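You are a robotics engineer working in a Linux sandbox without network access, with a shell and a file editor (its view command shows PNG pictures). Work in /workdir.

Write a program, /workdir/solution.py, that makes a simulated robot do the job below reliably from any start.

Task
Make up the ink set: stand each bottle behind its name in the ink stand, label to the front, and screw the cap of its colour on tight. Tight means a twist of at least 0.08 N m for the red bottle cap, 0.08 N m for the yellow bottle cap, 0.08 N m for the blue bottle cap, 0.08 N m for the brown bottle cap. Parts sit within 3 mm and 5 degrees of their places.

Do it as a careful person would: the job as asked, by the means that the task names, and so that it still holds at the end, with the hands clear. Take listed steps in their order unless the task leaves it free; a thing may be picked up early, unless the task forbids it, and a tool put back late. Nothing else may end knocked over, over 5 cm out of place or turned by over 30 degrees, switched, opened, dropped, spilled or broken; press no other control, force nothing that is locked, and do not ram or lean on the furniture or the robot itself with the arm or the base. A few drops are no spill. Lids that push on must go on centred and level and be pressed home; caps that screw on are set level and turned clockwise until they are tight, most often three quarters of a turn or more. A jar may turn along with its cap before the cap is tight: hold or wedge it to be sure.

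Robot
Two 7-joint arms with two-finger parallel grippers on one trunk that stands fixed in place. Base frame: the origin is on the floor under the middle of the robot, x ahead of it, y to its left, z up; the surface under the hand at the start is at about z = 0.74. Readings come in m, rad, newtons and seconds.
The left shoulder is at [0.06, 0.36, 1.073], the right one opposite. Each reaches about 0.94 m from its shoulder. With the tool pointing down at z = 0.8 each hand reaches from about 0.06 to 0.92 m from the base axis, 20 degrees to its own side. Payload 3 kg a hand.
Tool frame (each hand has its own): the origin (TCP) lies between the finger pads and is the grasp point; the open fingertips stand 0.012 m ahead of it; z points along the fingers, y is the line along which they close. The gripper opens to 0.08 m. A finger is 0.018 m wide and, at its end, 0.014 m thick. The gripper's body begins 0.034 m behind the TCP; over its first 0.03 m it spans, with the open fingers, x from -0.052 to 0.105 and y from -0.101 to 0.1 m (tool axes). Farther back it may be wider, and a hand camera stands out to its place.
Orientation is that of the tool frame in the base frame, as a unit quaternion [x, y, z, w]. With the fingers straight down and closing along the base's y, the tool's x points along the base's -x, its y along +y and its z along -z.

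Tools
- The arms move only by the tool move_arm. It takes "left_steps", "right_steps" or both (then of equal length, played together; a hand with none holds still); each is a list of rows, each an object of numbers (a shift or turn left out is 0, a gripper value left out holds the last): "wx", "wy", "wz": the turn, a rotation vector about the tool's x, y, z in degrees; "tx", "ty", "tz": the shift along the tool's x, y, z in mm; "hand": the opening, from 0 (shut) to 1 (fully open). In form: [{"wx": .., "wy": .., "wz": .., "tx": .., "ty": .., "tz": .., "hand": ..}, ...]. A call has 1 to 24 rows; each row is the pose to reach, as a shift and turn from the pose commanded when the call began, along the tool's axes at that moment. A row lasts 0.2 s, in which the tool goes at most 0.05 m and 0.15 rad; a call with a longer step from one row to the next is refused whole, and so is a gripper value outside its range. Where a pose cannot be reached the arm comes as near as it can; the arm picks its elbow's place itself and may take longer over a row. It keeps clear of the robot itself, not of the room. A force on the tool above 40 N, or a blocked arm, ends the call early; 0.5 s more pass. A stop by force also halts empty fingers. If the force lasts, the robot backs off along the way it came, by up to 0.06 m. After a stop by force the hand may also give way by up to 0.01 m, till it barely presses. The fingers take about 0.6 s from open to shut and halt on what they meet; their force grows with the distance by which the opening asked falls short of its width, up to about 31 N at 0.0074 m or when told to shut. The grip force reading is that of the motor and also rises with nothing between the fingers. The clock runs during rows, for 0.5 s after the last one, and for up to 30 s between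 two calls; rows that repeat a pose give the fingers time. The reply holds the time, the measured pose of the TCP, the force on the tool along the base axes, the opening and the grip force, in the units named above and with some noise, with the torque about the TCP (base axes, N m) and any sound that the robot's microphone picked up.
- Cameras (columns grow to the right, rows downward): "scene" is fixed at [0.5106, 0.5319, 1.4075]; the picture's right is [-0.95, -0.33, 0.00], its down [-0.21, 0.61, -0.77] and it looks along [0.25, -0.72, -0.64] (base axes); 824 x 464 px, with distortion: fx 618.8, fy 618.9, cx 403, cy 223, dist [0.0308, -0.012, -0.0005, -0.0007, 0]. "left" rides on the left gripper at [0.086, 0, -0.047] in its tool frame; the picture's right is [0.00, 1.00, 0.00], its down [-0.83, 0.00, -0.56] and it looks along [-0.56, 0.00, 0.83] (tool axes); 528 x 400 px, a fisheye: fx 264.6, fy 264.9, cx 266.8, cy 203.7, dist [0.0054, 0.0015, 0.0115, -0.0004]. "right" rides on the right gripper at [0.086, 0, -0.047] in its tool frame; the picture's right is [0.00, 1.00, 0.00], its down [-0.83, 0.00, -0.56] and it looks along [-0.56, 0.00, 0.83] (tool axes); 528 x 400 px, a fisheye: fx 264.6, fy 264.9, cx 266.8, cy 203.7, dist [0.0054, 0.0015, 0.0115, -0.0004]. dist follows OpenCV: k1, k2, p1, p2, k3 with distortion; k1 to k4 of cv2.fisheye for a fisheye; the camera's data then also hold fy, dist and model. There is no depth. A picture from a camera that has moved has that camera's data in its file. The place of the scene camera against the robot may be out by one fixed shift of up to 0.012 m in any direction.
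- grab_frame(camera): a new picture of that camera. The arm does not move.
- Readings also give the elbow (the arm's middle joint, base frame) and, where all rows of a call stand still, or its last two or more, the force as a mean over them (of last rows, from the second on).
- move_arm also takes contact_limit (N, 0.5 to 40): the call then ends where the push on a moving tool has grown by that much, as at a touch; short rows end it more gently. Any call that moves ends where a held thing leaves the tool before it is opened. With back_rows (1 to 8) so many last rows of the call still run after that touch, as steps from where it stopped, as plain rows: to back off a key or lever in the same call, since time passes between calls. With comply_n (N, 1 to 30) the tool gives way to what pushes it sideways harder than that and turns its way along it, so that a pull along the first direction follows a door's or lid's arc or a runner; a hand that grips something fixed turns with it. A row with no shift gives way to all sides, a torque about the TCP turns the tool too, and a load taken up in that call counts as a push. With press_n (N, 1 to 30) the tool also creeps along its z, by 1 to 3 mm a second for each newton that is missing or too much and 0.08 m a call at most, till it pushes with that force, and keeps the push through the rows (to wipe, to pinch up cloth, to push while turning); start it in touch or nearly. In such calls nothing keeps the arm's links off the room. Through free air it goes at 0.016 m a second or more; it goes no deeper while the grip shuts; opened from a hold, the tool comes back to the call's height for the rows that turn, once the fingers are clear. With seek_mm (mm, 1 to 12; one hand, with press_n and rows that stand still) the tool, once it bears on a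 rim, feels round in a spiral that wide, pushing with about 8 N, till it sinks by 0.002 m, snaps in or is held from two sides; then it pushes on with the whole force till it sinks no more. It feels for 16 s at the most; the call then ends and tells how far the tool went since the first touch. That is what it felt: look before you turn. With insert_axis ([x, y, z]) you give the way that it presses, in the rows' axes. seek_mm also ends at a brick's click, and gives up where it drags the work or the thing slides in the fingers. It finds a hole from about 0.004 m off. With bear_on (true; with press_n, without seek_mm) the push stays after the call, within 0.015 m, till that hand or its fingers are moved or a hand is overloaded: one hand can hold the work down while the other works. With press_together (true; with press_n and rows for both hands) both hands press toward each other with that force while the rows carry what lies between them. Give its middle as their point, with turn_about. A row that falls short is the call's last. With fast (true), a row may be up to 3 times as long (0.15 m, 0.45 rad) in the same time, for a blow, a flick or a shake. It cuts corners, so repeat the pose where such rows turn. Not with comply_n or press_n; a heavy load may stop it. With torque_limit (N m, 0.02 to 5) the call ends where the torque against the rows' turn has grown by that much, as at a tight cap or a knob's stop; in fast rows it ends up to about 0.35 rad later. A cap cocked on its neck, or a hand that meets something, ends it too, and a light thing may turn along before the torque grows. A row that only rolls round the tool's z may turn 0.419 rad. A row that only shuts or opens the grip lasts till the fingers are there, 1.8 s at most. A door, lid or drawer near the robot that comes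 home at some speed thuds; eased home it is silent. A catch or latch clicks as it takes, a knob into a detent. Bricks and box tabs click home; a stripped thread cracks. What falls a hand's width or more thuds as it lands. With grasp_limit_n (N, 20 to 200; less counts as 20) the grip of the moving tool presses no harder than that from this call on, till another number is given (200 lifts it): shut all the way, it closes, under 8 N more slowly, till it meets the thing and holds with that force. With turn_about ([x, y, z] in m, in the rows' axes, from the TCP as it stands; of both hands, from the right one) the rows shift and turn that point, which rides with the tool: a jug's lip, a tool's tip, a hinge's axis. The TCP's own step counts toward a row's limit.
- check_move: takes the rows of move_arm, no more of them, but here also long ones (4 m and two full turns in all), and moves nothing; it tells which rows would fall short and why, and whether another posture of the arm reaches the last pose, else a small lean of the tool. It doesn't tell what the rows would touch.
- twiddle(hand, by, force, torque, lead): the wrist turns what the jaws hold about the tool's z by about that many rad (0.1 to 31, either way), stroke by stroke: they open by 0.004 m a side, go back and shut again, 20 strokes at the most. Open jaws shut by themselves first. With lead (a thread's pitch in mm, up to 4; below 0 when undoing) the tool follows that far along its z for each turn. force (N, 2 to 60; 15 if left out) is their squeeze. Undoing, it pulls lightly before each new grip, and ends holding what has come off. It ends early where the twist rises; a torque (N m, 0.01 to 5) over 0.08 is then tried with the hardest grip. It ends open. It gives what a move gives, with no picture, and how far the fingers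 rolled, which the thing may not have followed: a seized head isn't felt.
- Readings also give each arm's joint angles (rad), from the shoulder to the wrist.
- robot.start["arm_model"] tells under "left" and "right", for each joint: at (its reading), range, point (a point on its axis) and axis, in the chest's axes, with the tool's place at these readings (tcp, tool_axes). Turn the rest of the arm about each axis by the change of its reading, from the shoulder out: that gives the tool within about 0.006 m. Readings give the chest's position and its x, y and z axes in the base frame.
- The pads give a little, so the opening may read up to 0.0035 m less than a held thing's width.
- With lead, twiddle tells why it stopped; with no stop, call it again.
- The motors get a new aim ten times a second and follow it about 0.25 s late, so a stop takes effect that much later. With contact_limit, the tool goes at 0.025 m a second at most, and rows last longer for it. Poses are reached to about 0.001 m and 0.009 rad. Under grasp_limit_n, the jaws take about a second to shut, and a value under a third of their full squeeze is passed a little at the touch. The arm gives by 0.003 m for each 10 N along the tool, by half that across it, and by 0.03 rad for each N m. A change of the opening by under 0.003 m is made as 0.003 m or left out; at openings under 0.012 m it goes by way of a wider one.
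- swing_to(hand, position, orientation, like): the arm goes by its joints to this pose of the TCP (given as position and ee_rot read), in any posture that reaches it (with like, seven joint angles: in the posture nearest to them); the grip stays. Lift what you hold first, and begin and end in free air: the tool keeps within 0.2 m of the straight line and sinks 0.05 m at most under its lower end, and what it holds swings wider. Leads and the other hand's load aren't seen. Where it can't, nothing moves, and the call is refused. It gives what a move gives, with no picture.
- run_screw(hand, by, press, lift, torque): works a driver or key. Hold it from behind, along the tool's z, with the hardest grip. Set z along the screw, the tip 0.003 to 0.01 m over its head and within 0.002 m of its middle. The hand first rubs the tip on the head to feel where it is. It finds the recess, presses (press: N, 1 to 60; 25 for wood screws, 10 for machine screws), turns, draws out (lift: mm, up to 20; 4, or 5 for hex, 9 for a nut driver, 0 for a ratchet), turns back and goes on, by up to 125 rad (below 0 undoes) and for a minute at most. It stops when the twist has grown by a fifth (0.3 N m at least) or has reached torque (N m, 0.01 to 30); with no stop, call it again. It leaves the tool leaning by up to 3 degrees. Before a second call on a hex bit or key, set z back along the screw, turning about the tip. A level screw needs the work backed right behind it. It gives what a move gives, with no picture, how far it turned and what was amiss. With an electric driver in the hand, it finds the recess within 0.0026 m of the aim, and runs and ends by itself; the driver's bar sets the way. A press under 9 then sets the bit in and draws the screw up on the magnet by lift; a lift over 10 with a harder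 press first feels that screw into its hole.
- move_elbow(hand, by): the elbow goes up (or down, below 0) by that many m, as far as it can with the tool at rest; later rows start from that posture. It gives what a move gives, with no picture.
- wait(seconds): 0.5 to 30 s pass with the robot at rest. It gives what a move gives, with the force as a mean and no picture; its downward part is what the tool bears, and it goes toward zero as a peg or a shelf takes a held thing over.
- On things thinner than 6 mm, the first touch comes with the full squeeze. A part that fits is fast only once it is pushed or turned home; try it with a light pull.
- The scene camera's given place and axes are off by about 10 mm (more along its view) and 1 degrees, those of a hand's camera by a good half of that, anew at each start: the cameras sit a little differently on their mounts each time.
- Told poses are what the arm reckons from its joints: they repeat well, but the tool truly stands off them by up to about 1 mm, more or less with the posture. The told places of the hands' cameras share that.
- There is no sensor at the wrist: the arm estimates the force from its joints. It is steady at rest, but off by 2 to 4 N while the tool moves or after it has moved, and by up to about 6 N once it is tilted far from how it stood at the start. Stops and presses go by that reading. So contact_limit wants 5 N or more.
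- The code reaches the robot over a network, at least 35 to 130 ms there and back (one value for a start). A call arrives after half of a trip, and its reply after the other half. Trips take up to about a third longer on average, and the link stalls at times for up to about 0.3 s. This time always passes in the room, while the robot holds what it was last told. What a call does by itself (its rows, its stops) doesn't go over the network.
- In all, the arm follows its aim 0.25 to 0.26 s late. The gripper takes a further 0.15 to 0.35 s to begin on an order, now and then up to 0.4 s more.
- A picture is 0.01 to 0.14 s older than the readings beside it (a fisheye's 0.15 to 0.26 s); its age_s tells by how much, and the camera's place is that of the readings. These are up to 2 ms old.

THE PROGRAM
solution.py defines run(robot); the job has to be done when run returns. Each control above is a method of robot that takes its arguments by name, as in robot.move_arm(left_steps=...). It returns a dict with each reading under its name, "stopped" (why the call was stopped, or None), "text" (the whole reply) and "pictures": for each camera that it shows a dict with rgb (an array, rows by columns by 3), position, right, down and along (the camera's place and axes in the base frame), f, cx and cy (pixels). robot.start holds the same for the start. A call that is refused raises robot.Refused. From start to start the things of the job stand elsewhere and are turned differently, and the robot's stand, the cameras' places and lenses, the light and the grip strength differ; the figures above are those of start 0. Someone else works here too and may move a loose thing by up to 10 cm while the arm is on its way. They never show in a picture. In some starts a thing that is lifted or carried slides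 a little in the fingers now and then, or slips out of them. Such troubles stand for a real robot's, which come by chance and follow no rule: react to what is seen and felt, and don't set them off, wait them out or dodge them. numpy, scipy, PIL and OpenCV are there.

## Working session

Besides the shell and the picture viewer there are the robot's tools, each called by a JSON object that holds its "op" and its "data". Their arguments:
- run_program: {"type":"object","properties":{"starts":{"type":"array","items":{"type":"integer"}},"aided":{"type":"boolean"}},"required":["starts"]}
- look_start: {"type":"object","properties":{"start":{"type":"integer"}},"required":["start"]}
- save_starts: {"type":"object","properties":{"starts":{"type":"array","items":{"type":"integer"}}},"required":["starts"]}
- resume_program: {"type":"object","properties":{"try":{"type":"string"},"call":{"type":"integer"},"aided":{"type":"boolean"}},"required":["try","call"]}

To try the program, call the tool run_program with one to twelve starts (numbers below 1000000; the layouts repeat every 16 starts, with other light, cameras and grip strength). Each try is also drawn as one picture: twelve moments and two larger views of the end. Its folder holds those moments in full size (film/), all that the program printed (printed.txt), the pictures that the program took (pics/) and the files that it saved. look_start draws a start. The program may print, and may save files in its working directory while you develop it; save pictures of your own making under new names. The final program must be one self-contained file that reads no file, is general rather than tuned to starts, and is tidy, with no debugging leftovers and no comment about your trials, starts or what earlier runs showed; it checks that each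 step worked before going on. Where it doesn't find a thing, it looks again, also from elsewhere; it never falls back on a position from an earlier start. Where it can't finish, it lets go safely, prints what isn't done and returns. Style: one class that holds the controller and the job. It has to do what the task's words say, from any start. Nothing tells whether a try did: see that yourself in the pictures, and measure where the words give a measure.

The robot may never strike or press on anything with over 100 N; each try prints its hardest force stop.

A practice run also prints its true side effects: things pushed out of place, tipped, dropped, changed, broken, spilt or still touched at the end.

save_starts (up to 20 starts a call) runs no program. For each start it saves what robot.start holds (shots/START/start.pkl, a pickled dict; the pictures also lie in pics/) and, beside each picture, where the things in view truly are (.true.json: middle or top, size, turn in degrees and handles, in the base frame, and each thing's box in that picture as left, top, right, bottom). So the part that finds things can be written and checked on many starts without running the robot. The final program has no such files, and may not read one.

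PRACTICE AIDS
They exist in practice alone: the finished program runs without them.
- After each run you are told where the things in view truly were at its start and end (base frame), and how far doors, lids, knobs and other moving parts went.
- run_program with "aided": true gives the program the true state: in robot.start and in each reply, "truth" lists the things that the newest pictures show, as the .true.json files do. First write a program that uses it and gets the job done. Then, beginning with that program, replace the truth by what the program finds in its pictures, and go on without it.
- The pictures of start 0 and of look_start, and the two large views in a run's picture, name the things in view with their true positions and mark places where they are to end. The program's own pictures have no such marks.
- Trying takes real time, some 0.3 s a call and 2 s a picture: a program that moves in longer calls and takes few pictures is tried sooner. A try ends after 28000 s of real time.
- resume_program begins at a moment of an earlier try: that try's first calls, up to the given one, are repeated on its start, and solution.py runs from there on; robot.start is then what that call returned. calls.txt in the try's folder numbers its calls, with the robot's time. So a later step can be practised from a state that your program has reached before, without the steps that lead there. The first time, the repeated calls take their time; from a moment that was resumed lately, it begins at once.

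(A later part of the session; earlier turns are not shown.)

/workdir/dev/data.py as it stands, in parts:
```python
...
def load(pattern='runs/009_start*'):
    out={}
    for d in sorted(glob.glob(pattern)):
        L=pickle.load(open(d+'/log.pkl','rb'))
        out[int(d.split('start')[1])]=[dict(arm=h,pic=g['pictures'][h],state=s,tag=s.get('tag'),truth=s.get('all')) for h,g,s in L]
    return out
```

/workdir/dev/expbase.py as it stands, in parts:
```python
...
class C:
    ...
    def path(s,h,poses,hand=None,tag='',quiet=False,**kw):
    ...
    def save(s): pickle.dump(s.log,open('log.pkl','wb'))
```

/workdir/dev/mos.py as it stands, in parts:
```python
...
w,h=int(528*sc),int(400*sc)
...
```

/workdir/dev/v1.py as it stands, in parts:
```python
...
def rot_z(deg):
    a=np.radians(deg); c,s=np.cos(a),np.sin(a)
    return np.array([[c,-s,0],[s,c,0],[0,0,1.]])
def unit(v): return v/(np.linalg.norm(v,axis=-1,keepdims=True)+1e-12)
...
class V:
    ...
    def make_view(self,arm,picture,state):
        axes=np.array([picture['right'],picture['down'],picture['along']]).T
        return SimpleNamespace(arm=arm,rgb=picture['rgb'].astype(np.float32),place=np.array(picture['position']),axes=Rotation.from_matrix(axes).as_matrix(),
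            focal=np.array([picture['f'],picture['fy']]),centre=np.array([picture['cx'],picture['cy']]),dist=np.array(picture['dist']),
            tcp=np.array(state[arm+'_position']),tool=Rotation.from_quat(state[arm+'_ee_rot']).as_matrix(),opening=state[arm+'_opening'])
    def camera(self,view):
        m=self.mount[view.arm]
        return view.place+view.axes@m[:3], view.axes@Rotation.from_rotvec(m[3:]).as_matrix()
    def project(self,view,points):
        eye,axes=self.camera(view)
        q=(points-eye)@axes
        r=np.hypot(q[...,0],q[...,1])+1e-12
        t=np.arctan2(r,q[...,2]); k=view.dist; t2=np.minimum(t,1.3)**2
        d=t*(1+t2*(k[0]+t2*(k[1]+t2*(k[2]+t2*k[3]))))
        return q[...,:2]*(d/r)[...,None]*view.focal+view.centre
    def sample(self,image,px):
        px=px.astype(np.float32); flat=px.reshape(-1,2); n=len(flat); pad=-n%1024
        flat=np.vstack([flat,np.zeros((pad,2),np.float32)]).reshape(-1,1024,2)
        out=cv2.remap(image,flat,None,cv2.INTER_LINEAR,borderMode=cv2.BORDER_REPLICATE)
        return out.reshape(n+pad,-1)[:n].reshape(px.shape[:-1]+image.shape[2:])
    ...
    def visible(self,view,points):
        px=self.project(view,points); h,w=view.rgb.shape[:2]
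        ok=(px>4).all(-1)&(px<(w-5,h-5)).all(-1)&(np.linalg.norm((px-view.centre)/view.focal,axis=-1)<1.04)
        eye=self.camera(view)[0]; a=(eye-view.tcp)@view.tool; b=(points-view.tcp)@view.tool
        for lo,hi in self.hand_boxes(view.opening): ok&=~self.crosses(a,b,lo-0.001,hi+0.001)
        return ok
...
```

```bash
cd /workdir && cat dev/expbase.py dev/data.py dev/t1.py dev/t2.py dev/e6.py
```

```text
import numpy as np, pickle, time
from scipy.spatial.transform import Rotation as R, Slerp
np.set_printoptions(precision=2,suppress=True,linewidth=200)
def down(yaw=0, lean=0, flip=False):
    return (R.from_euler('z',yaw,degrees=True)*R.from_euler('y',-lean,degrees=True)*R.from_quat([0,1,0,0])*R.from_euler('z',180 if flip else 0,degrees=True))
class C:
    def __init__(s,robot):
        s.r=robot; s.o=robot.start; s.log=[]; s.truth={}; s.cmd={}
        s.upd(robot.start)
        for h in ['left','right']: s.cmd[h]=s.pose(h)
    def upd(s,o):
        for t in o.get('truth',[]) or []: s.truth[t['name']]=t
    def pose(s,h): return np.array(s.o[h+'_position']), R.from_quat(s.o[h+'_ee_rot'])
    def path(s,h,poses,hand=None,tag='',quiet=False,**kw):
        while poses:
            p0,r0=s.cmd[h]; rows=[]
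            for p,rot in poses[:24]:
                a=r0.inv().apply(np.array(p)-p0)*1000; b=(r0.inv()*rot).as_rotvec(degrees=True)
                row=dict(tx=a[0],ty=a[1],tz=a[2],wx=b[0],wy=b[1],wz=b[2])
                if hand is not None: row['hand']=hand/0.08
                rows.append({k:float(v) for k,v in row.items()})
            p,rot=poses[:24][-1]; poses=poses[24:]
            s.o=s.r.move_arm(**{h+'_steps':rows},**kw); s.upd(s.o)
            s.cmd[h]=(np.array(p,float),rot)
            pm,rm=s.pose(h)
            if s.o['stopped'] or 'press_n' in kw or 'comply_n' in kw: s.cmd[h]=(pm,rm); poses=[]
        o=s.o
        extra=[l[:200] for l in o['text'].split('\n') if not l.startswith(('t:','left','right','chest','stopped'))]
        if not quiet: print(f"{o['t']:.1f}",tag,h[0],pm*1000,'err',(pm-p)*1000,(rm*rot.inv()).as_rotvec(degrees=True),'F',o[h+'_ft_force'],'T',o[h+'_wrist_torque'],'op',o[h+'_opening'],o[h+'_grasp_force'],(o['stopped'] or '')[:90],extra or '')
        return o
    def move(s,h,p=None,rot=None,hand=None,step=0.04,astep=0.14,hold=1,**kw):
        p0,r0=s.cmd[h]
        p=p0 if p is None else np.array(p,float); rot=r0 if rot is None else rot
        w=(r0.inv()*rot).as_rotvec()
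        n=int(max(np.linalg.norm(p-p0)/step,np.linalg.norm(w)/astep))+1
        return s.path(h,[(p0+(p-p0)*i/n,r0*R.from_rotvec(w*i/n)) for i in list(range(1,n+1))+[n]*hold],hand,**kw)
    def rel(s,h,d,**kw): return s.move(h,s.cmd[h][0]+np.array(d),**kw)
    def grab(s,h,name=None):
        o=s.r.grab_frame(camera=h); s.upd(o); s.log.append((h,dict(o),{k:v for k,v in s.o.items() if k!='pictures'}))
        if name: print('   pic',len(s.log)-1,[ (t['centre'],t['yaw'],t['tilt']) for t in o.get('truth',[]) if t['name'].startswith(name)])
        return o
    def T(s,n): return [t for k,t in s.truth.items() if k.startswith(n)][0]
    def save(s): pickle.dump(s.log,open('log.pkl','wb'))
import pickle,glob,numpy as np
def load(pattern='runs/009_start*'):
    out={}
    for d in sorted(glob.glob(pattern)):
        L=pickle.load(open(d+'/log.pkl','rb'))
        out[int(d.split('start')[1])]=[dict(arm=h,pic=g['pictures'][h],state=s,tag=s.get('tag'),truth=s.get('all')) for h,g,s in L]
    return out
import sys,time; sys.path.insert(0,'dev')
from data import *; from v1 import *
np.set_printoptions(precision=2,suppress=True,linewidth=200)
D=load(); out={}
for s,L in D.items():
    v=V(); views=[v.make_view(e['arm'],e['pic'],e['state']) for e in L]
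    tr=np.array(L[-1]['truth']['ink stand']['centre'])+[0,0,0.014]
    t=time.time()
    r=[v.search_stand(views[i]) for i in (0,1)]
    print(s,'search',[(round(float(a),2),(b[:3]-tr)[:2]*1000,b[3]) for a,b in r],round(time.time()-t,2))
    for arm in ['left','right']:
        cal=[w for w,e in zip(views,L) if e['arm']==arm and e['tag']=='cal']
        def model(x,view):
            v.mount[arm]=x[4:10]; return v.stand_edges(x,None,x[10],x[11],x[12],x[13])
        ch=np.array([0.7,0.3,0])
        f=v.fit(cal,model,[*tr,0,0,0,0,0,0,0,POCKET,PITCH,.2217,.0596],[.005,.005,.0005,2]+[.005]*3+[.012]*3+[1e-6]*4,reaches=(16,12,8,6,4,3,2,2),channel=ch)
        v.mount[arm]=f.x[4:10]
        print('  ',arm,'stand',(f.x[:3]-tr)*1000,round(f.x[3],2),'mount',f.x[4:7]*1000,np.degrees(f.x[7:10]),'dims',f.x[10:]*1000,'share %.2f rms %.2f bias %.2f'%(f.share,f.rms,f.bias))
    out[s]=v.mount
pickle.dump(out,open('dev/mounts.pkl','wb'))
import sys,time; sys.path.insert(0,'dev')
from data import *; from v1 import *
from PIL import Image
D=load(); M=pickle.load(open('dev/mounts.pkl','rb'))
tiles=[];tiles2=[]
for s in [32,35,38,39]:
    v=V(); v.mount=M[s]
    for e in D[s]:
        if e['tag'].startswith('hover') and e['arm']=='left':
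            t=[b for k,b in e['truth'].items() if k.startswith(e['tag'].split()[1])][0]
            if abs(t['yaw']+90)>50: continue
            w=v.make_view(e['arm'],e['pic'],e['state'])
            Z,Y=np.mgrid[0.06:0:-0.0002,0.025:-0.025:-0.0002]
            P=np.stack([0*Z-0.018,Y,Z],-1)@rot_z(t['yaw']+90).T+[*t['centre'][:2],0.74]
            im=v.sample(w.rgb,v.project(w,P)).astype(np.uint8); im[::50,:8]=(0,255,0); im[:8,25::50]=(0,255,0)
            X,Y=np.mgrid[0.025:-0.025:-0.0002,0.025:-0.025:-0.0002]
            P=np.stack([X,Y,0*X+0.07],-1)@rot_z(t['yaw']+90).T+[*t['centre'][:2],0.74]
            im2=v.sample(w.rgb,v.project(w,P)).astype(np.uint8); im2[25::50,:8]=(0,255,0); im2[:8,25::50]=(0,255,0)
            tiles.append(np.vstack([im2,im]))
print(len(tiles))
Image.fromarray(np.vstack([np.hstack(tiles[:6]),np.hstack(tiles[-6:])])).save('pics/m.png')
def run(robot):
    c=C(robot)
    def shot(h,tag):
        c.grab(h); c.log[-1][2]['tag']=tag; c.log[-1][2]['all']={k:dict(v) for k,v in c.truth.items()}
    S={'left':np.array([0.06,0.36]),'right':np.array([0.06,-0.36])}; sg={'left':1,'right':-1}
    M=lambda *a,**k: c.move(*a,quiet=True,hold=2,**k)
    M('right',[0.5,-0.48,1.05],down(0))
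    M('left',[0.58,0.17,1.0],down(-10,15)); shot('left','over')
    M('right',[0.58,-0.2,1.0],down(10,15)); shot('right','over')
    M('right',[0.5,-0.48,1.05],down(0))
    if 'ink stand' not in c.truth:
        t=c.T('brush yoke')['centre']; c.truth['ink stand']=dict(centre=[t[0]+0.11,t[1]-0.44,0.754],yaw=-90.,name='ink stand')
    st=np.array(c.T('ink stand')['centre'][:2])
    for h in ['left','right']:
        d=st-S[h]; D=np.linalg.norm(d); az=np.degrees(np.arctan2(d[1],d[0]))
        p=S[h]+d/D*min(0.78,D-0.04)
        for r in [-55,0,55]:
            M(h,[*p,0.905],down(az+r)); shot(h,'cal')
        p=S[h]+d/D*min(0.84,D-0.03)
        M(h,[*p,0.885],down(az*0.5,18)); shot(h,'cal')
        names=['madder','weld','woad','walnut'] if h=='left' else ['red','yellow','blue','brown']
        for n in names:
            if not any(k.startswith(n) for k in c.truth): continue
            b=c.T(n); x,y,_=b['centre']; d=np.array([x,y])-S[h]; az=np.degrees(np.arctan2(d[1],d[0])); far=np.linalg.norm(d)>0.78
            if h=='left':
                yaw=(b['yaw']+90+180)%360-180; phi=yaw-15 if abs(yaw)<50 else az
                M(h,[x,y,0.885],down(phi,8*far),hand=0.045); shot(h,'high '+n)
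                x,y,_=c.T(n)['centre']
                M(h,[x,y,0.835]); shot(h,'hover '+n)
                M(h,[x,y,0.885])
            else:
                M(h,[x,y,0.885],down(az,10*far),hand=0.05)
                M(h,[x,y,0.83]); shot(h,'high '+n)
                x,y,_=c.T(n)['centre']
                M(h,[x,y,0.785]); shot(h,'hover '+n)
                M(h,[x,y,0.885])
        M(h,[0.5,0.48*sg[h],1.05],down(0),hand=0.08)
    c.save()
```

```bash
cd /workdir && python dev/mos.py runs/009_start32 0,1,2,5,6,7,8,9,10 0.9; cat dev/mos.py; python - <<'E'
import sys; sys.path.insert(0,'dev')
from data import *
D=load()
for i,e in enumerate(D[32]): print(i,e['arm'],e['tag'])
for k,t in D[32][-1]['truth'].items(): print(k,t)
E
```

```text
import sys,pickle
from PIL import Image
L=pickle.load(open(sys.argv[1]+'/log.pkl','rb'))
idx=[int(a) for a in sys.argv[2].split(',')]
n=3 if len(idx)>4 else 2
sc=float(sys.argv[3]) if len(sys.argv)>3 else 1
w,h=int(528*sc),int(400*sc)
W=Image.new('RGB',(w*n,h*((len(idx)+n-1)//n)))
for k,i in enumerate(idx):
    a,o,_=L[i]
    W.paste(Image.fromarray(o['pictures'][a]['rgb']).rotate(180).resize((w,h),Image.LANCZOS),(w*(k%n),h*(k//n)))
W.save('pics/m.png')
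0 left over
1 right over
2 left cal
3 left cal
4 left cal
5 left cal
6 left high madder
7 left hover madder
8 left high weld
9 left hover weld
10 left high woad
11 left hover woad
12 left high walnut
13 left hover walnut
14 right cal
15 right cal
16 right cal
17 right cal
18 right high red
19 right hover red
20 right high yellow
21 right hover yellow
22 right high blue
23 right hover blue
24 right high brown
25 right hover brown
madder ink bottle {'name': 'madder ink bottle', 'centre': [0.744, 0.178, 0.775], 'size': [0.036, 0.036, 0.07], 'yaw': -94.0, 'tilt': 0, 'foot_top_z': [0.74, 0.81]}
weld ink bottle {'name': 'weld ink bottle', 'centre': [0.694, -0.018, 0.775], 'size': [0.036, 0.036, 0.07], 'yaw': 112.0, 'tilt': 0, 'foot_top_z': [0.74, 0.81]}
woad ink bottle {'name': 'woad ink bottle', 'centre': [0.675, 0.059, 0.775], 'size': [0.036, 0.036, 0.07], 'yaw': -84.0, 'tilt': 0, 'foot_top_z': [0.74, 0.81]}
walnut ink bottle {'name': 'walnut ink bottle', 'centre': [0.821, 0.181, 0.775], 'size': [0.036, 0.036, 0.07], 'yaw': 19.0, 'tilt': 0, 'foot_top_z': [0.74, 0.81]}
red bottle cap {'name': 'red bottle cap', 'centre': [0.754, -0.345, 0.748], 'size': [0.028, 0.028, 0.016], 'yaw': -112.0, 'tilt': 0, 'foot_top_z': [0.74, 0.756]}
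yellow bottle cap {'name': 'yellow bottle cap', 'centre': [0.702, -0.152, 0.748], 'size': [0.028, 0.028, 0.016], 'yaw': 76.0, 'tilt': 0, 'foot_top_z': [0.74, 0.756]}
blue bottle cap {'name': 'blue bottle cap', 'centre': [0.78, -0.23, 0.748], 'size': [0.028, 0.028, 0.016], 'yaw': -58.0, 'tilt': 0, 'foot_top_z': [0.74, 0.756]}
brown bottle cap {'name': 'brown bottle cap', 'centre': [0.753, -0.144, 0.748], 'size': [0.028, 0.028, 0.016], 'yaw': -75.0, 'tilt': 0, 'foot_top_z': [0.74, 0.756]}
brush yoke {'name': 'brush yoke', 'centre': [0.72, 0.37, 0.745], 'size': [0.152, 0.022, 0.01], 'yaw': -87.0, 'tilt': 0, 'foot_top_z': [0.74, 0.75]}
pine brush head {'name': 'pine brush head', 'centre': [0.85, 0.278, 0.786], 'size': [0.019, 0.019, 0.068], 'yaw': -90.0, 'tilt': 0, 'foot_top_z': [0.752, 0.82]}
hemp brush head {'name': 'hemp brush head', 'centre': [0.85, 0.319, 0.786], 'size': [0.019, 0.019, 0.068], 'yaw': -90.0, 'tilt': 0, 'foot_top_z': [0.752, 0.82]}
grooved cheek {'name': 'grooved cheek', 'centre': [0.708, -0.735, 0.75], 'size': [0.158, 0.014, 0.02], 'yaw': 90.0, 'tilt': 0, 'foot_top_z': [0.74, 0.76]}
flax brush head {'name': 'flax brush head', 'centre': [0.85, 0.36, 0.786], 'size': [0.019, 0.019, 0.068], 'yaw': -90.0, 'tilt': 0, 'foot_top_z': [0.752, 0.82]}
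heather brush head {'name': 'heather brush head', 'centre': [0.85, 0.401, 0.786], 'size': [0.019, 0.019, 0.068], 'yaw': -90.0, 'tilt': 0, 'foot_top_z': [0.752, 0.82]}
ink stand {'name': 'ink stand', 'centre': [0.83, -0.07, 0.754], 'size': [0.222, 0.06, 0.028], 'yaw': -90.0, 'tilt': 0, 'foot_top_z': [0.74, 0.768]}
rush brush head {'name': 'rush brush head', 'centre': [0.85, 0.442, 0.786], 'size': [0.019, 0.019, 0.068], 'yaw': -90.0, 'tilt': 0, 'foot_top_z': [0.752, 0.82]}
ink set leaflet {'name': 'ink set leaflet', 'centre': [1.017, 0.039, 0.873], 'size': [0.42, 0.193, 0.265], 'yaw': -85.0, 'tilt': 0, 'foot_top_z': [0.74, 1.005]}
mould divider {'name': 'mould divider', 'centre': [0.79, -0.665, 0.75], 'size': [0.012, 0.073, 0.02], 'yaw': -87.0, 'tilt': 0, 'foot_top_z': [0.74, 0.76]}
```

View /workdir/pics/m.png

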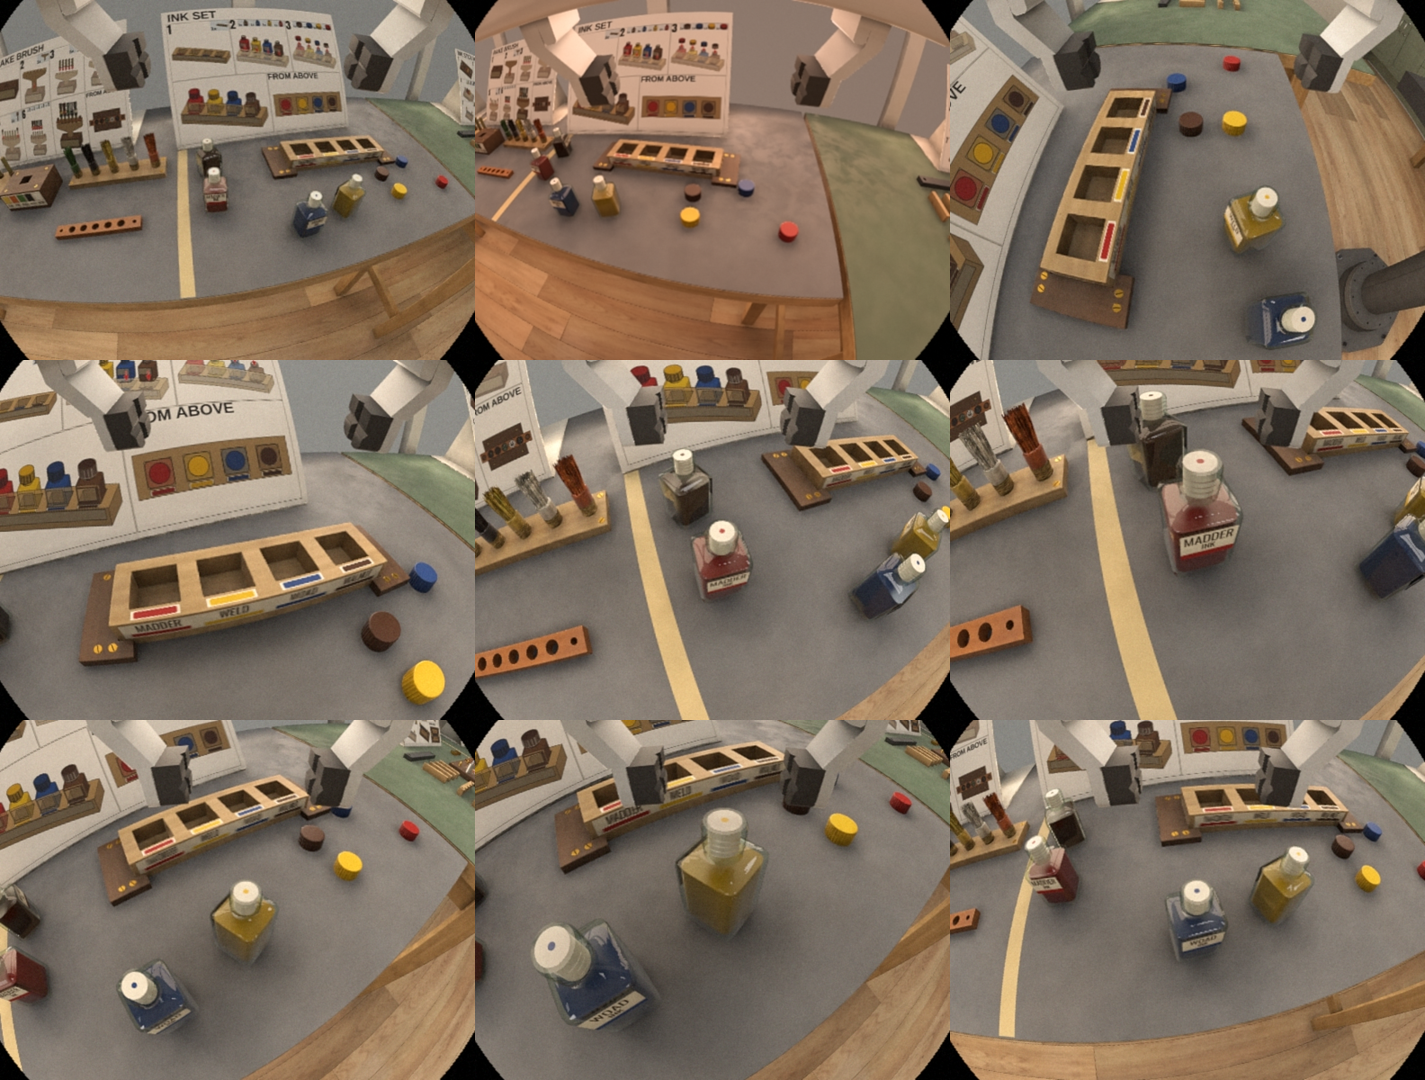

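```bash
cd /workdir && python dev/mos.py runs/009_start38 0,1,18,19,20,21,22,23,25 0.9; cp pics/m.png pics/m1.png; python - <<'E'
import pickle
for r in ['003_start1','004_start1','007_start12','008_start12']:
    L=pickle.load(open('runs/'+r+'/log.pkl','rb'))
    print(r,[(i,h[0],[round(x,3) for x in s[h+'_position']],s[h+'_opening']) for i,(h,g,s) in enumerate(L)])
E
```

```text
003_start1 [(0, 'l', [0.656, 0.204, 0.808], 0.0448), (1, 'l', [0.656, 0.204, 0.808], 0.019), (2, 'l', [0.656, 0.204, 0.888], 0.019), (3, 'l', [0.729, 0.008, 0.842], 0.019), (4, 'l', [0.73, 0.008, 0.816], 0.019), (5, 'l', [0.731, 0.007, 0.816], 0.019), (6, 'l', [0.732, 0.008, 0.816], 0.019), (7, 'l', [0.73, 0.009, 0.816], 0.019), (8, 'l', [0.729, 0.009, 0.816], 0.019), (9, 'l', [0.73, 0.008, 0.833], 0.019), (10, 'l', [0.731, 0.006, 0.835], 0.019), (11, 'l', [0.729, 0.008, 0.816], 0.019), (12, 'l', [0.728, 0.008, 0.833], 0.019), (13, 'l', [0.73, 0.007, 0.834], 0.019), (14, 'l', [0.729, 0.008, 0.834], 0.019), (15, 'l', [0.73, 0.008, 0.834], 0.019), (16, 'l', [0.73, 0.008, 0.834], 0.019)]
004_start1 [(0, 'r', [0.55, -0.242, 0.754], 0.0502), (1, 'r', [0.55, -0.242, 0.753], 0.027), (2, 'r', [0.73, 0.008, 0.84], 0.027), (3, 'r', [0.73, 0.007, 0.825], 0.027), (4, 'r', [0.73, 0.008, 0.825], 0.027), (5, 'r', [0.731, 0.008, 0.825], 0.027), (6, 'r', [0.73, 0.008, 0.825], 0.027), (7, 'r', [0.73, 0.008, 0.825], 0.027), (8, 'r', [0.731, 0.008, 0.824], 0.027), (9, 'r', [0.731, 0.008, 0.824], 0.027), (10, 'r', [0.73, 0.008, 0.824], 0.027), (11, 'r', [0.731, 0.008, 0.824], 0.027), (12, 'r', [0.73, 0.008, 0.821], 0.027), (13, 'r', [0.731, 0.008, 0.821], 0.027), (14, 'r', [0.73, 0.008, 0.821], 0.027), (15, 'r', [0.73, 0.008, 0.821], 0.027), (16, 'r', [0.73, 0.009, 0.821], 0.027), (17, 'r', [0.73, 0.008, 0.821], 0.027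), (18, 'r', [0.731, 0.008, 0.821], 0.027), (19, 'r', [0.731, 0.008, 0.82], 0.027), (20, 'r', [0.73, 0.008, 0.817], 0.027), (21, 'r', [0.73, 0.008, 0.817], 0.027), (22, 'r', [0.73, 0.008, 0.817], 0.027), (23, 'r', [0.73, 0.009, 0.816], 0.027), (24, 'r', [0.73, 0.009, 0.816], 0.027), (25, 'r', [0.731, 0.008, 0.816], 0.027), (26, 'r', [0.73, 0.009, 0.816], 0.027), (27, 'r', [0.73, 0.009, 0.816], 0.027), (28, 'r', [0.731, 0.009, 0.817], 0.027), (29, 'r', [0.731, 0.009, 0.817], 0.027), (30, 'r', [0.731, 0.009, 0.817], 0.027), (31, 'r', [0.73, 0.009, 0.816], 0.027), (32, 'r', [0.73, 0.008, 0.816], 0.027), (33, 'r', [0.731, 0.008, 0.816], 0.027), (34, 'r', [0.731, 0.009, 0.816], 0.027), (35, 'r', [0.731, 0.008, 0.816], 0.027), (36, 'r', [0.731, 0.009, 0.817], 0.0266), (37, 'r', [0.731, 0.008, 0.817], 0.0266), (38, 'r', [0.731, 0.008, 0.817], 0.0266), (39, 'r', [0.731, 0.008, 0.817], 0.0266), (40, 'r', [0.731, 0.009, 0.817], 0.0266), (41, 'r', [0.731, 0.008, 0.816], 0.0266), (42, 'r', [0.731, 0.008, 0.816], 0.0266), (43, 'r', [0.731, 0.008, 0.816], 0.0266)]
007_start12 [(0, 'l', [0.73, 0.03, 0.859], 0.0449), (1, 'l', [0.73, 0.029, 0.813], 0.0449), (2, 'l', [0.73, 0.03, 0.853], 0.0187), (3, 'l', [0.88, 0.004, 0.852], 0.0187), (4, 'l', [0.881, 0.004, 0.821], 0.0187), (5, 'l', [0.85, 0.013, 0.895], 0.0396), (6, 'r', [0.702, -0.061, 0.841], 0.0499), (7, 'r', [0.702, -0.062, 0.757], 0.0499), (8, 'r', [0.702, -0.062, 0.857], 0.0), (9, 'r', [0.86, 0.004, 0.857], 0.0), (10, 'r', [0.88, 0.003, 0.845], 0.0), (11, 'r', [0.88, 0.004, 0.833], 0.0)]
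008_start12 [(0, 'r', [0.693, -0.112, 0.757], 0.0499), (1, 'r', [0.693, -0.112, 0.857], 0.0269), (2, 'r', [0.88, 0.005, 0.845], 0.0269), (3, 'r', [0.881, 0.005, 0.828], 0.0269), (4, 'r', [0.881, 0.005, 0.828], 0.0269), (5, 'r', [0.88, 0.005, 0.827], 0.0269), (6, 'r', [0.88, 0.005, 0.827], 0.0269), (7, 'r', [0.88, 0.005, 0.826], 0.0269), (8, 'r', [0.88, 0.005, 0.825], 0.0269), (9, 'r', [0.88, 0.005, 0.825], 0.0271), (10, 'r', [0.88, 0.005, 0.825], 0.0269), (11, 'r', [0.88, 0.005, 0.824], 0.0269), (12, 'r', [0.881, 0.005, 0.824], 0.0269), (13, 'r', [0.88, 0.005, 0.824], 0.0269), (14, 'r', [0.88, 0.005, 0.823], 0.0269), (15, 'r', [0.88, 0.005, 0.823], 0.0269), (16, 'r', [0.88, 0.005, 0.823], 0.0269), (17, 'r', [0.88, 0.005, 0.822], 0.0269), (18, 'r', [0.88, 0.005, 0.822], 0.0269), (19, 'r', [0.88, 0.005, 0.821], 0.0269), (20, 'r', [0.88, 0.005, 0.821], 0.0269), (21, 'r', [0.88, 0.005, 0.821], 0.0269), (22, 'r', [0.88, 0.005, 0.821], 0.0269), (23, 'r', [0.88, 0.005, 0.821], 0.0269), (24, 'r', [0.88, 0.005, 0.821], 0.0269)]
```

View /workdir/pics/m1.png

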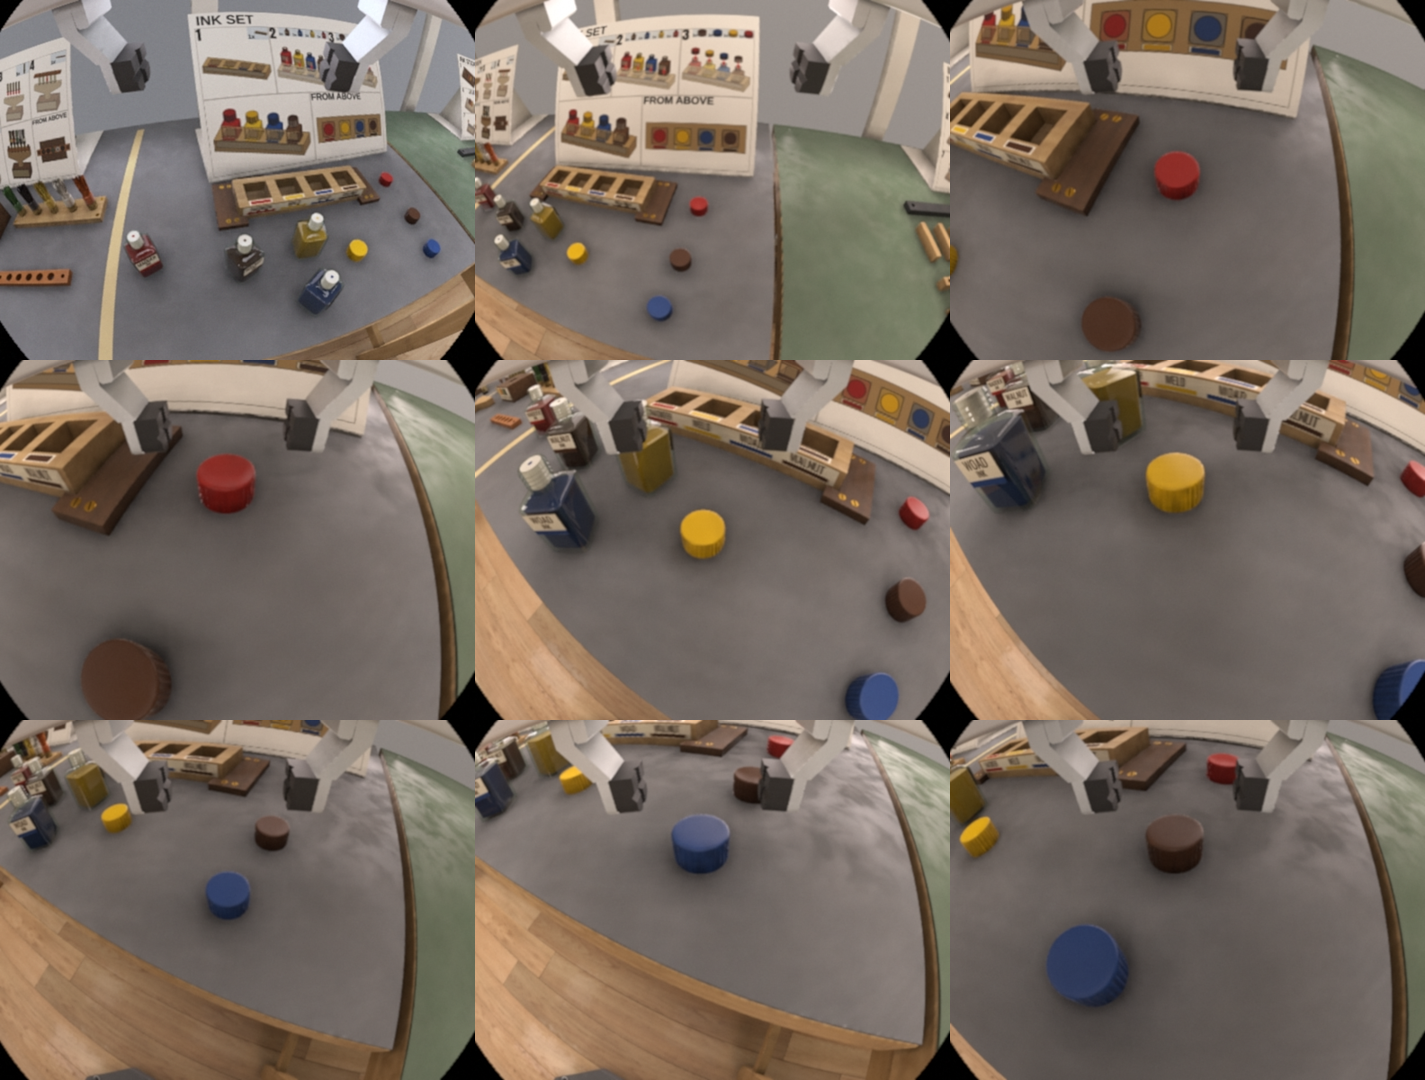

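```bash
cd /workdir && python - <<'E'
import pickle
from PIL import Image
sel=[('003_start1',[2,3,4]),('004_start1',[1,2,3]),('004_start1',[40]),('007_start12',[3]),('008_start12',[2])]
ims=[]
for r,idx in sel:
    L=pickle.load(open('runs/'+r+'/log.pkl','rb'))
    for i in idx:
        a,o,_=L[i]; ims.append(Image.fromarray(o['pictures'][a]['rgb']).rotate(180))
W=Image.new('RGB',(528*3,400*3))
for k,im in enumerate(ims): W.paste(im,(528*(k%3),400*(k//3)))
W.save('pics/m.png')
E
```

```text
(no output)
```

View /workdir/pics/m.png

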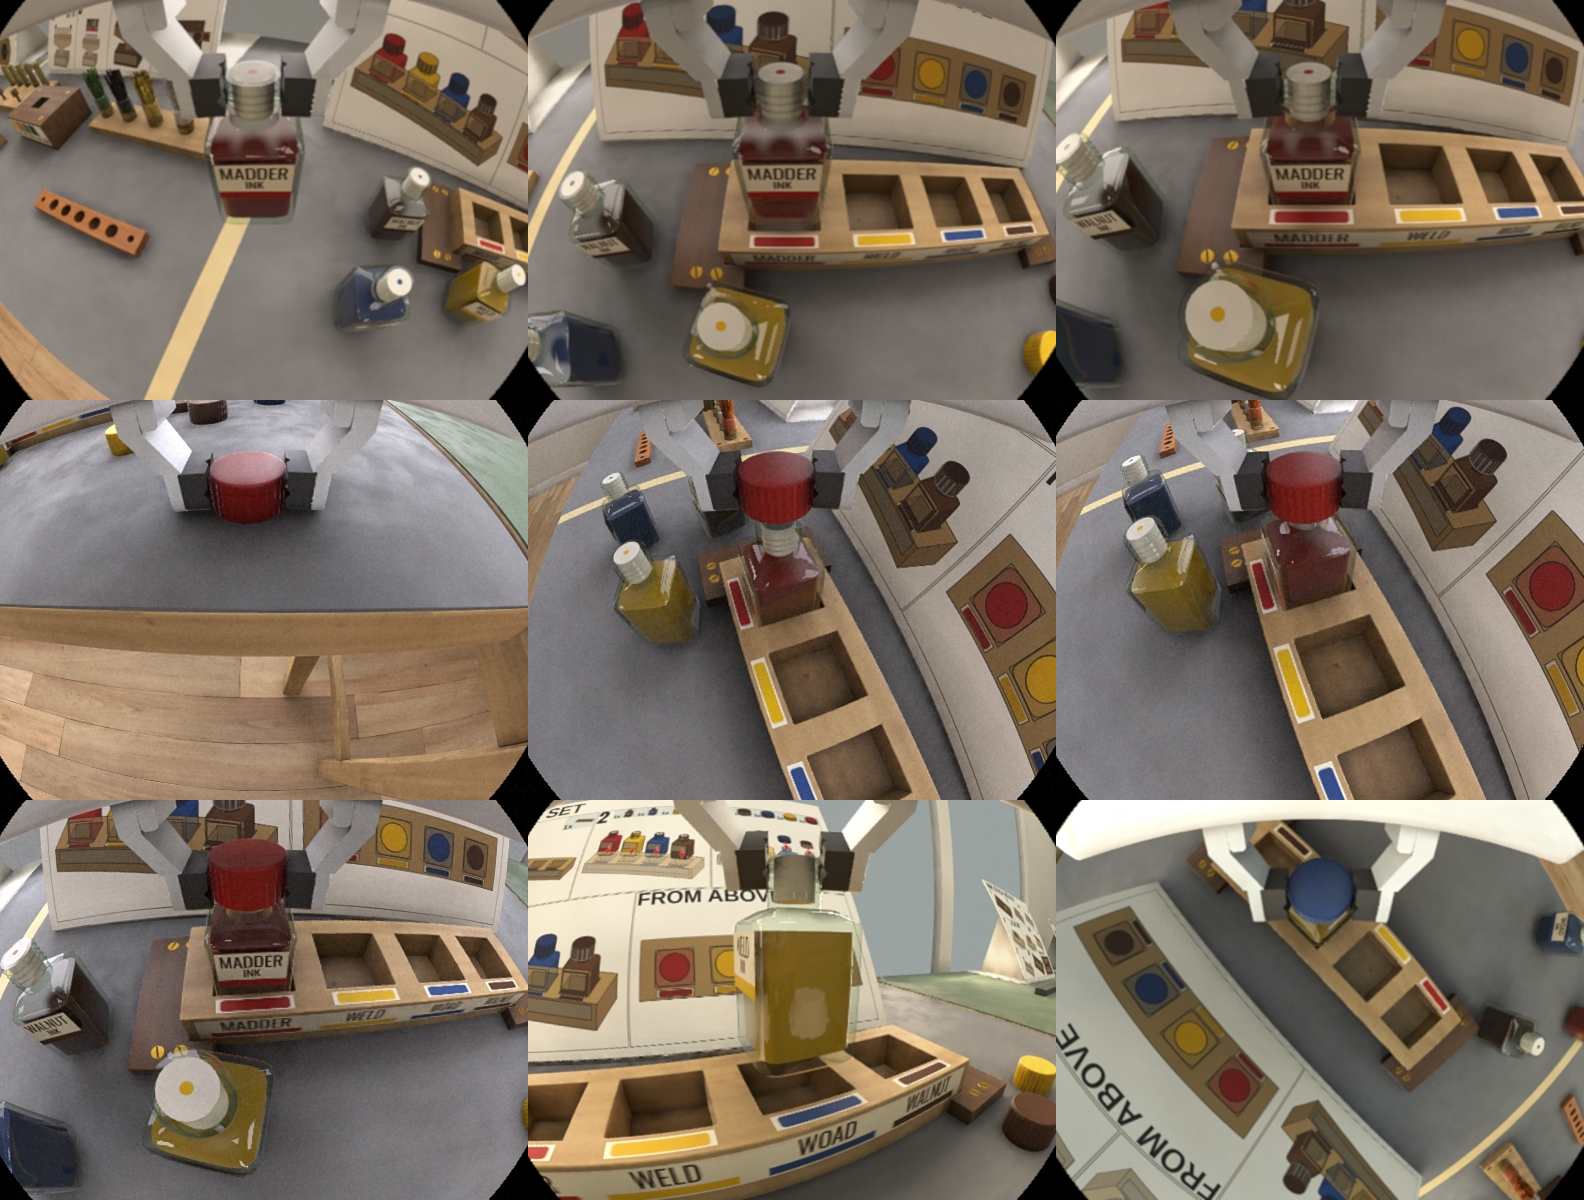

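```bash
cd /workdir && cat dev/e3.py | head -30; cut -c1-220 runs/006_start1/printed.txt | tail -22; echo; cut -c1-230 runs/004_start1/printed.txt | grep -n -i "torque\|twist" | head; grep -h -o "torque_limit[^,]*" runs/00*/calls.txt | sort | uniq -c; python - <<'E'
import pickle,numpy as np
s=pickle.load(open('shots/0/start.pkl','rb'))
m=s['arm_model']['left']
for k,v in m.items():
    if isinstance(v,list) and isinstance(v[0],dict):
        for j in v: print(j)
    else: print(k,v)
print([k for k in s])
E
```

```text
def run(robot):
    c=C(robot); H='right'
    def capinfo():
        o=c.grab(H); t=c.T('red'); b=c.T('madder'); return ('cap',t['centre'][2],t['yaw'],'bottle',b['yaw'],b['centre'][2])
    z=0.8209
    c.cmd[H]=(np.array([0.73,0.008,z]),down(70))
    for stroke in range(2):
        for a in range(62,-51,-8):
            z-=0.003*8/360
            o=c.move(H,[0.73,0.008,z],rot=down(a),hold=2,astep=0.06,quiet=True)
            print(a,round(c.pose(H)[0][2],4),(c.pose(H)[1]*down(a).inv()).as_rotvec(degrees=True)[2].round(1),o['right_ft_force'][2],o['right_wrist_torque'][2],*capinfo(),o['stopped'] or '',[l[:100] for l in o['text'].split('\n') if not l.startswith(('t:','left','right','chest','stopped'))] or '')
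        c.move(H,hand=0.038,hold=0); c.move(H,rot=down(70),quiet=True); print(capinfo()); c.move(H,hand=0.0,hold=0,quiet=True)
    c.save()
-34 0.8204 0.4 0.5 0.24 cap 0.813 2.0 bottle -92.0 0.783  
-42 0.8203 0.4 2.8 0.18 cap 0.813 2.0 bottle -92.0 0.783  
-50 0.8203 0.7 1.9 0.23 cap 0.813 2.0 bottle -92.0 0.783  
160.6  r [729.6   8.  819.3] err [-0.4  0.  -0.6] [ 0.1  -0.05  0.2 ] F [-0.6, -2.6, 0.3] T [0.16, 0.11, 0.0] op 0.0376 0.1  
('cap', 0.813, 2.0, 'bottle', -92.0, 0.783)
62 0.8193 0.7 -1.6 0.17 cap 0.813 2.0 bottle -92.0 0.783  
54 0.8192 0.5 -0.8 0.13 cap 0.813 2.0 bottle -92.0 0.783  
46 0.8188 0.7 -1.5 0.41 cap 0.813 2.0 bottle -92.0 0.783  
38 0.8188 0.4 0.1 0.23 cap 0.813 2.0 bottle -92.0 0.783  
30 0.819 0.4 -0.4 0.19 cap 0.813 2.0 bottle -92.0 0.783  
22 0.819 0.7 -1.9 0.35 cap 0.813 2.0 bottle -92.0 0.783  
14 0.819 0.6 -1.6 0.23 cap 0.813 2.0 bottle -92.0 0.783  
6 0.8188 0.7 -0.9 0.19 cap 0.813 2.0 bottle -92.0 0.783  
-2 0.8195 0.6 1.7 0.34 cap 0.814 2.0 bottle -92.0 0.784  
-10 0.8189 0.7 -1.1 0.28 cap 0.814 2.0 bottle -92.0 0.783  
-18 0.8189 0.2 2.8 0.08 cap 0.813 2.0 bottle -92.0 0.783  
-26 0.8192 0.9 3.0 0.59 cap 0.814 2.0 bottle -92.0 0.783  
-34 0.8189 0.5 1.9 0.26 cap 0.813 2.0 bottle -92.0 0.783  
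-42 0.8188 0.5 1.5 0.21 cap 0.813 2.0 bottle -92.0 0.783  
-50 0.8187 0.6 3.5 0.27 cap 0.813 2.0 bottle -92.0 0.783  
191.6  r [729.5   7.7 817.7] err [-0.5 -0.3 -1.2] [0.05 0.1  0.1 ] F [-1.8, -0.6, -0.6] T [0.0, -0.16, -0.06] op 0.0376 0.1  
('cap', 0.813, 3.0, 'bottle', -91.0, 0.783)

at [0.37577, 0.04259, 0.08203, 2.16665, -0.00419, 0.93323, 0.46007]
range [[-2.86234, 2.86234], [-1.72788, 1.72788], [-2.86234, 2.86234], [0.10472, 3.03687], [-2.86234, 2.86234], [-0.57596, 3.12414], [-3.64774, 2.07694]]
point [[0.06, 0.36, 0.0], [0.06, 0.36, 0.0], [0.0725, 0.3551, 0.3157], [0.1464, 0.3186, 0.3122], [0.4669, 0.1601, 0.1497], [0.4669, 0.1601, 0.1497], [0.5457, 0.121, 0.0426]]
axis [[0.0, 0.0, -1.0], [0.367, 0.9302, 0.0], [-0.0396, 0.0156, -0.9991], [0.442, 0.897, -0.0035], [-0.7195, 0.3568, 0.5958], [0.4442, 0.8959, -0.0001], [0.0007, -0.0002, 1.0]]
slides [False, False, False, False, False, False, False]
tcp [0.5456, 0.121, -0.0574]
tool_axes [[-1.0, 0.0002, 0.0007], [0.0002, 1.0, 0.0002], [-0.0007, 0.0002, -1.0]]
['stopped', 'text', 't', 'left_position', 'left_ee_rot', 'left_ft_force', 'left_wrist_torque', 'left_opening', 'left_grasp_force', 'left_joint angles', 'left_elbow', 'right_position', 'right_ee_rot', 'right_ft_force', 'right_wrist_torque', 'right_opening', 'right_grasp_force', 'right_joint angles', 'right_elbow', 'chest position', 'chest axes', 'pictures', 'arm_model']
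```

```bash
cd /workdir && cat > dev/t3.py <<'E'
import sys,time; sys.path.insert(0,'dev')
from data import *; from v1 import *
import collections
np.set_printoptions(precision=2,suppress=True,linewidth=200)
D=load(); M=pickle.load(open('dev/mounts.pkl','rb'))
S=collections.defaultdict(list); greys=[]
for s,L in D.items():
    v=V(); v.mount=M[s]; st=np.array(L[-1]['truth']['ink stand']['centre'])
    for e in L:
        w=v.make_view(e['arm'],e['pic'],e['state']); eye=v.camera(w)[0]
        X,Y=np.mgrid[-0.21:0.03:0.01,-0.28:0.25:0.01]; P=np.stack([X+st[0],Y+st[1],0*X+.74],-1).reshape(-1,3)
        P=P[v.visible(w,P)]; c=v.sample(w.rgb,v.project(w,P)); g=np.median(c,0); greys.append(g)
        def put(name,P):
            P=np.array(P).reshape(-1,3); ok=v.visible(w,P)
            if ok.all(): S[name].append(np.median(v.sample(w.rgb,v.project(w,P)),0)/g)
        if e['tag'].startswith(('hover','high')):
            t=[b for k,b in e['truth'].items() if k.startswith(e['tag'].split()[1])][0]; c=np.array(t['centre']); n=e['tag'].split()[1]
            ring=np.stack([np.cos(np.arange(8)*.785),np.sin(np.arange(8)*.785),np.zeros(8)],1)
            u=unit((eye-c)*(1,1,0))
            if 'cap' in t['name']:
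                put(n+' top',c+ring*0.008+(0,0,.008)); put(n+' side',c+u*0.014+np.outer([-.004,0,.004],[0,0,1]))
            else:
                put('disc',c+ring*0.005+(0,0,.035)); put(n+' dot',c+(0,0,.035))
                R=rot_z(t['yaw']+90)
                for k in range(4):
                    Rk=rot_z(t['yaw']+90+90*k)
                    if (-Rk[:,0])@u>0.6:
                        Y,Z=np.mgrid[-.01:.0101:.002,-.022:-.012:.003]
                        put(n+' ink',c+np.stack([0*Y-.017,Y,Z],-1).reshape(-1,3)@Rk.T)
                        Y,Z=np.mgrid[-.012:.0121:.002,-.005:.008:.002]
                        put('label' if k==0 else n+' upper',c+np.stack([0*Y-.018,Y,Z],-1).reshape(-1,3)@Rk.T)
        if e['tag']=='cal':
            for k,n in enumerate(['red','yellow','blue','brown']):
                put(n+' tag',[st+(-.024,(1.5-k)*.052+d,.014) for d in (-.008,0,.008)])
            put('wood',[st+(0,d,.014) for d in (-.052,0,.052)])
            put('bracket',[st+(0,d,-.006) for d in (.125,.13)])
print('grey',np.percentile(greys,[0,10,50,90,100],axis=0))
for k in sorted(S):
    a=np.log(np.array(S[k])+0.05); f=np.stack([a.mean(1),a[:,0]-a[:,1],a[:,1]-a[:,2]],1)
    print('%-14s n%3d'%(k,len(f)),' '.join('%s[%5.2f %5.2f %5.2f]'%(n,*np.percentile(f[:,i],[0,50,100])) for i,n in enumerate(['L','R-G','G-B'])))
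E
python dev/t3.py
```

```text
grey [[ 80.16  76.78  66.67]
 [ 98.08  92.54  86.15]
 [114.4  106.49  97.49]
 [130.96 118.59 108.02]
 [144.09 131.97 128.66]]
blue side      n 16 L[-1.28 -1.10 -0.91] R-G[-0.42 -0.31 -0.21] G-B[-0.54 -0.48 -0.40]
blue tag       n 64 L[-0.40 -0.26  0.02] R-G[-0.40 -0.30 -0.14] G-B[-0.57 -0.50 -0.30]
blue top       n 16 L[-0.25  0.01  0.37] R-G[-0.30 -0.14 -0.08] G-B[-0.48 -0.32 -0.19]
bracket        n 64 L[-0.54 -0.18  0.42] R-G[ 0.10  0.18  0.25] G-B[ 0.04  0.21  0.31]
brown side     n 16 L[-1.55 -1.35 -1.27] R-G[ 0.29  0.36  0.48] G-B[ 0.18  0.31  0.41]
brown tag      n 64 L[-0.72 -0.49 -0.09] R-G[ 0.16  0.31  0.39] G-B[ 0.10  0.21  0.36]
brown top      n 16 L[-0.56 -0.14  0.17] R-G[ 0.09  0.16  0.31] G-B[ 0.03  0.08  0.19]
disc           n 64 L[ 0.48  0.65  0.80] R-G[-0.05  0.00  0.03] G-B[-0.02  0.04  0.07]
label          n 38 L[-0.04  0.18  0.38] R-G[ 0.01  0.06  0.12] G-B[ 0.04  0.12  0.19]
madder dot     n 16 L[-0.34  0.19  0.50] R-G[ 0.13  0.33  0.77] G-B[-0.01  0.05  0.12]
madder ink     n 16 L[-0.87 -0.68 -0.41] R-G[ 0.22  0.35  0.48] G-B[-0.03  0.01  0.25]
madder upper   n  4 L[-0.83 -0.59 -0.52] R-G[ 0.29  0.39  0.62] G-B[-0.01  0.08  0.25]
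red side       n 15 L[-1.38 -1.22 -0.54] R-G[ 0.67  1.17  1.25] G-B[ 0.02  0.12  0.21]
red tag        n 64 L[-0.62 -0.36  0.14] R-G[ 0.55  1.06  1.29] G-B[-0.06  0.09  0.20]
red top        n 15 L[-0.50 -0.06  0.06] R-G[ 0.45  0.72  1.18] G-B[-0.01  0.04  0.15]
walnut dot     n 16 L[-0.75  0.08  0.45] R-G[ 0.03  0.09  0.20] G-B[-0.00  0.09  0.28]
walnut ink     n 16 L[-1.04 -0.80 -0.57] R-G[ 0.01  0.06  0.12] G-B[-0.01  0.04  0.08]
walnut upper   n  6 L[-1.02 -0.77 -0.48] R-G[ 0.03  0.09  0.20] G-B[ 0.00  0.10  0.34]
weld dot       n 16 L[ 0.28  0.37  0.48] R-G[ 0.09  0.12  0.14] G-B[ 0.32  0.36  0.63]
weld ink       n 18 L[-0.68 -0.51 -0.29] R-G[ 0.04  0.10  0.16] G-B[ 0.11  0.37  0.60]
weld upper     n 14 L[-0.67 -0.50 -0.38] R-G[ 0.08  0.12  0.19] G-B[ 0.19  0.47  0.83]
woad dot       n 16 L[-0.28  0.19  0.47] R-G[-0.13 -0.03  0.00] G-B[-0.30 -0.12 -0.03]
woad ink       n 18 L[-0.94 -0.72 -0.39] R-G[-0.15 -0.10 -0.02] G-B[-0.24 -0.17 -0.03]
woad upper     n  6 L[-0.84 -0.59 -0.40] R-G[-0.14 -0.06 -0.03] G-B[-0.24 -0.11 -0.03]
wood           n 64 L[ 0.16  0.28  0.45] R-G[ 0.08  0.15  0.19] G-B[ 0.22  0.29  0.35]
yellow side    n 16 L[-0.98 -0.77 -0.44] R-G[ 0.22  0.24  0.26] G-B[ 1.31  1.61  1.83]
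yellow tag     n 64 L[-0.04  0.10  0.31] R-G[ 0.11  0.18  0.21] G-B[ 0.87  1.29  1.75]
yellow top     n 16 L[ 0.05  0.27  0.41] R-G[ 0.10  0.17  0.21] G-B[ 0.58  0.90  1.35]
```

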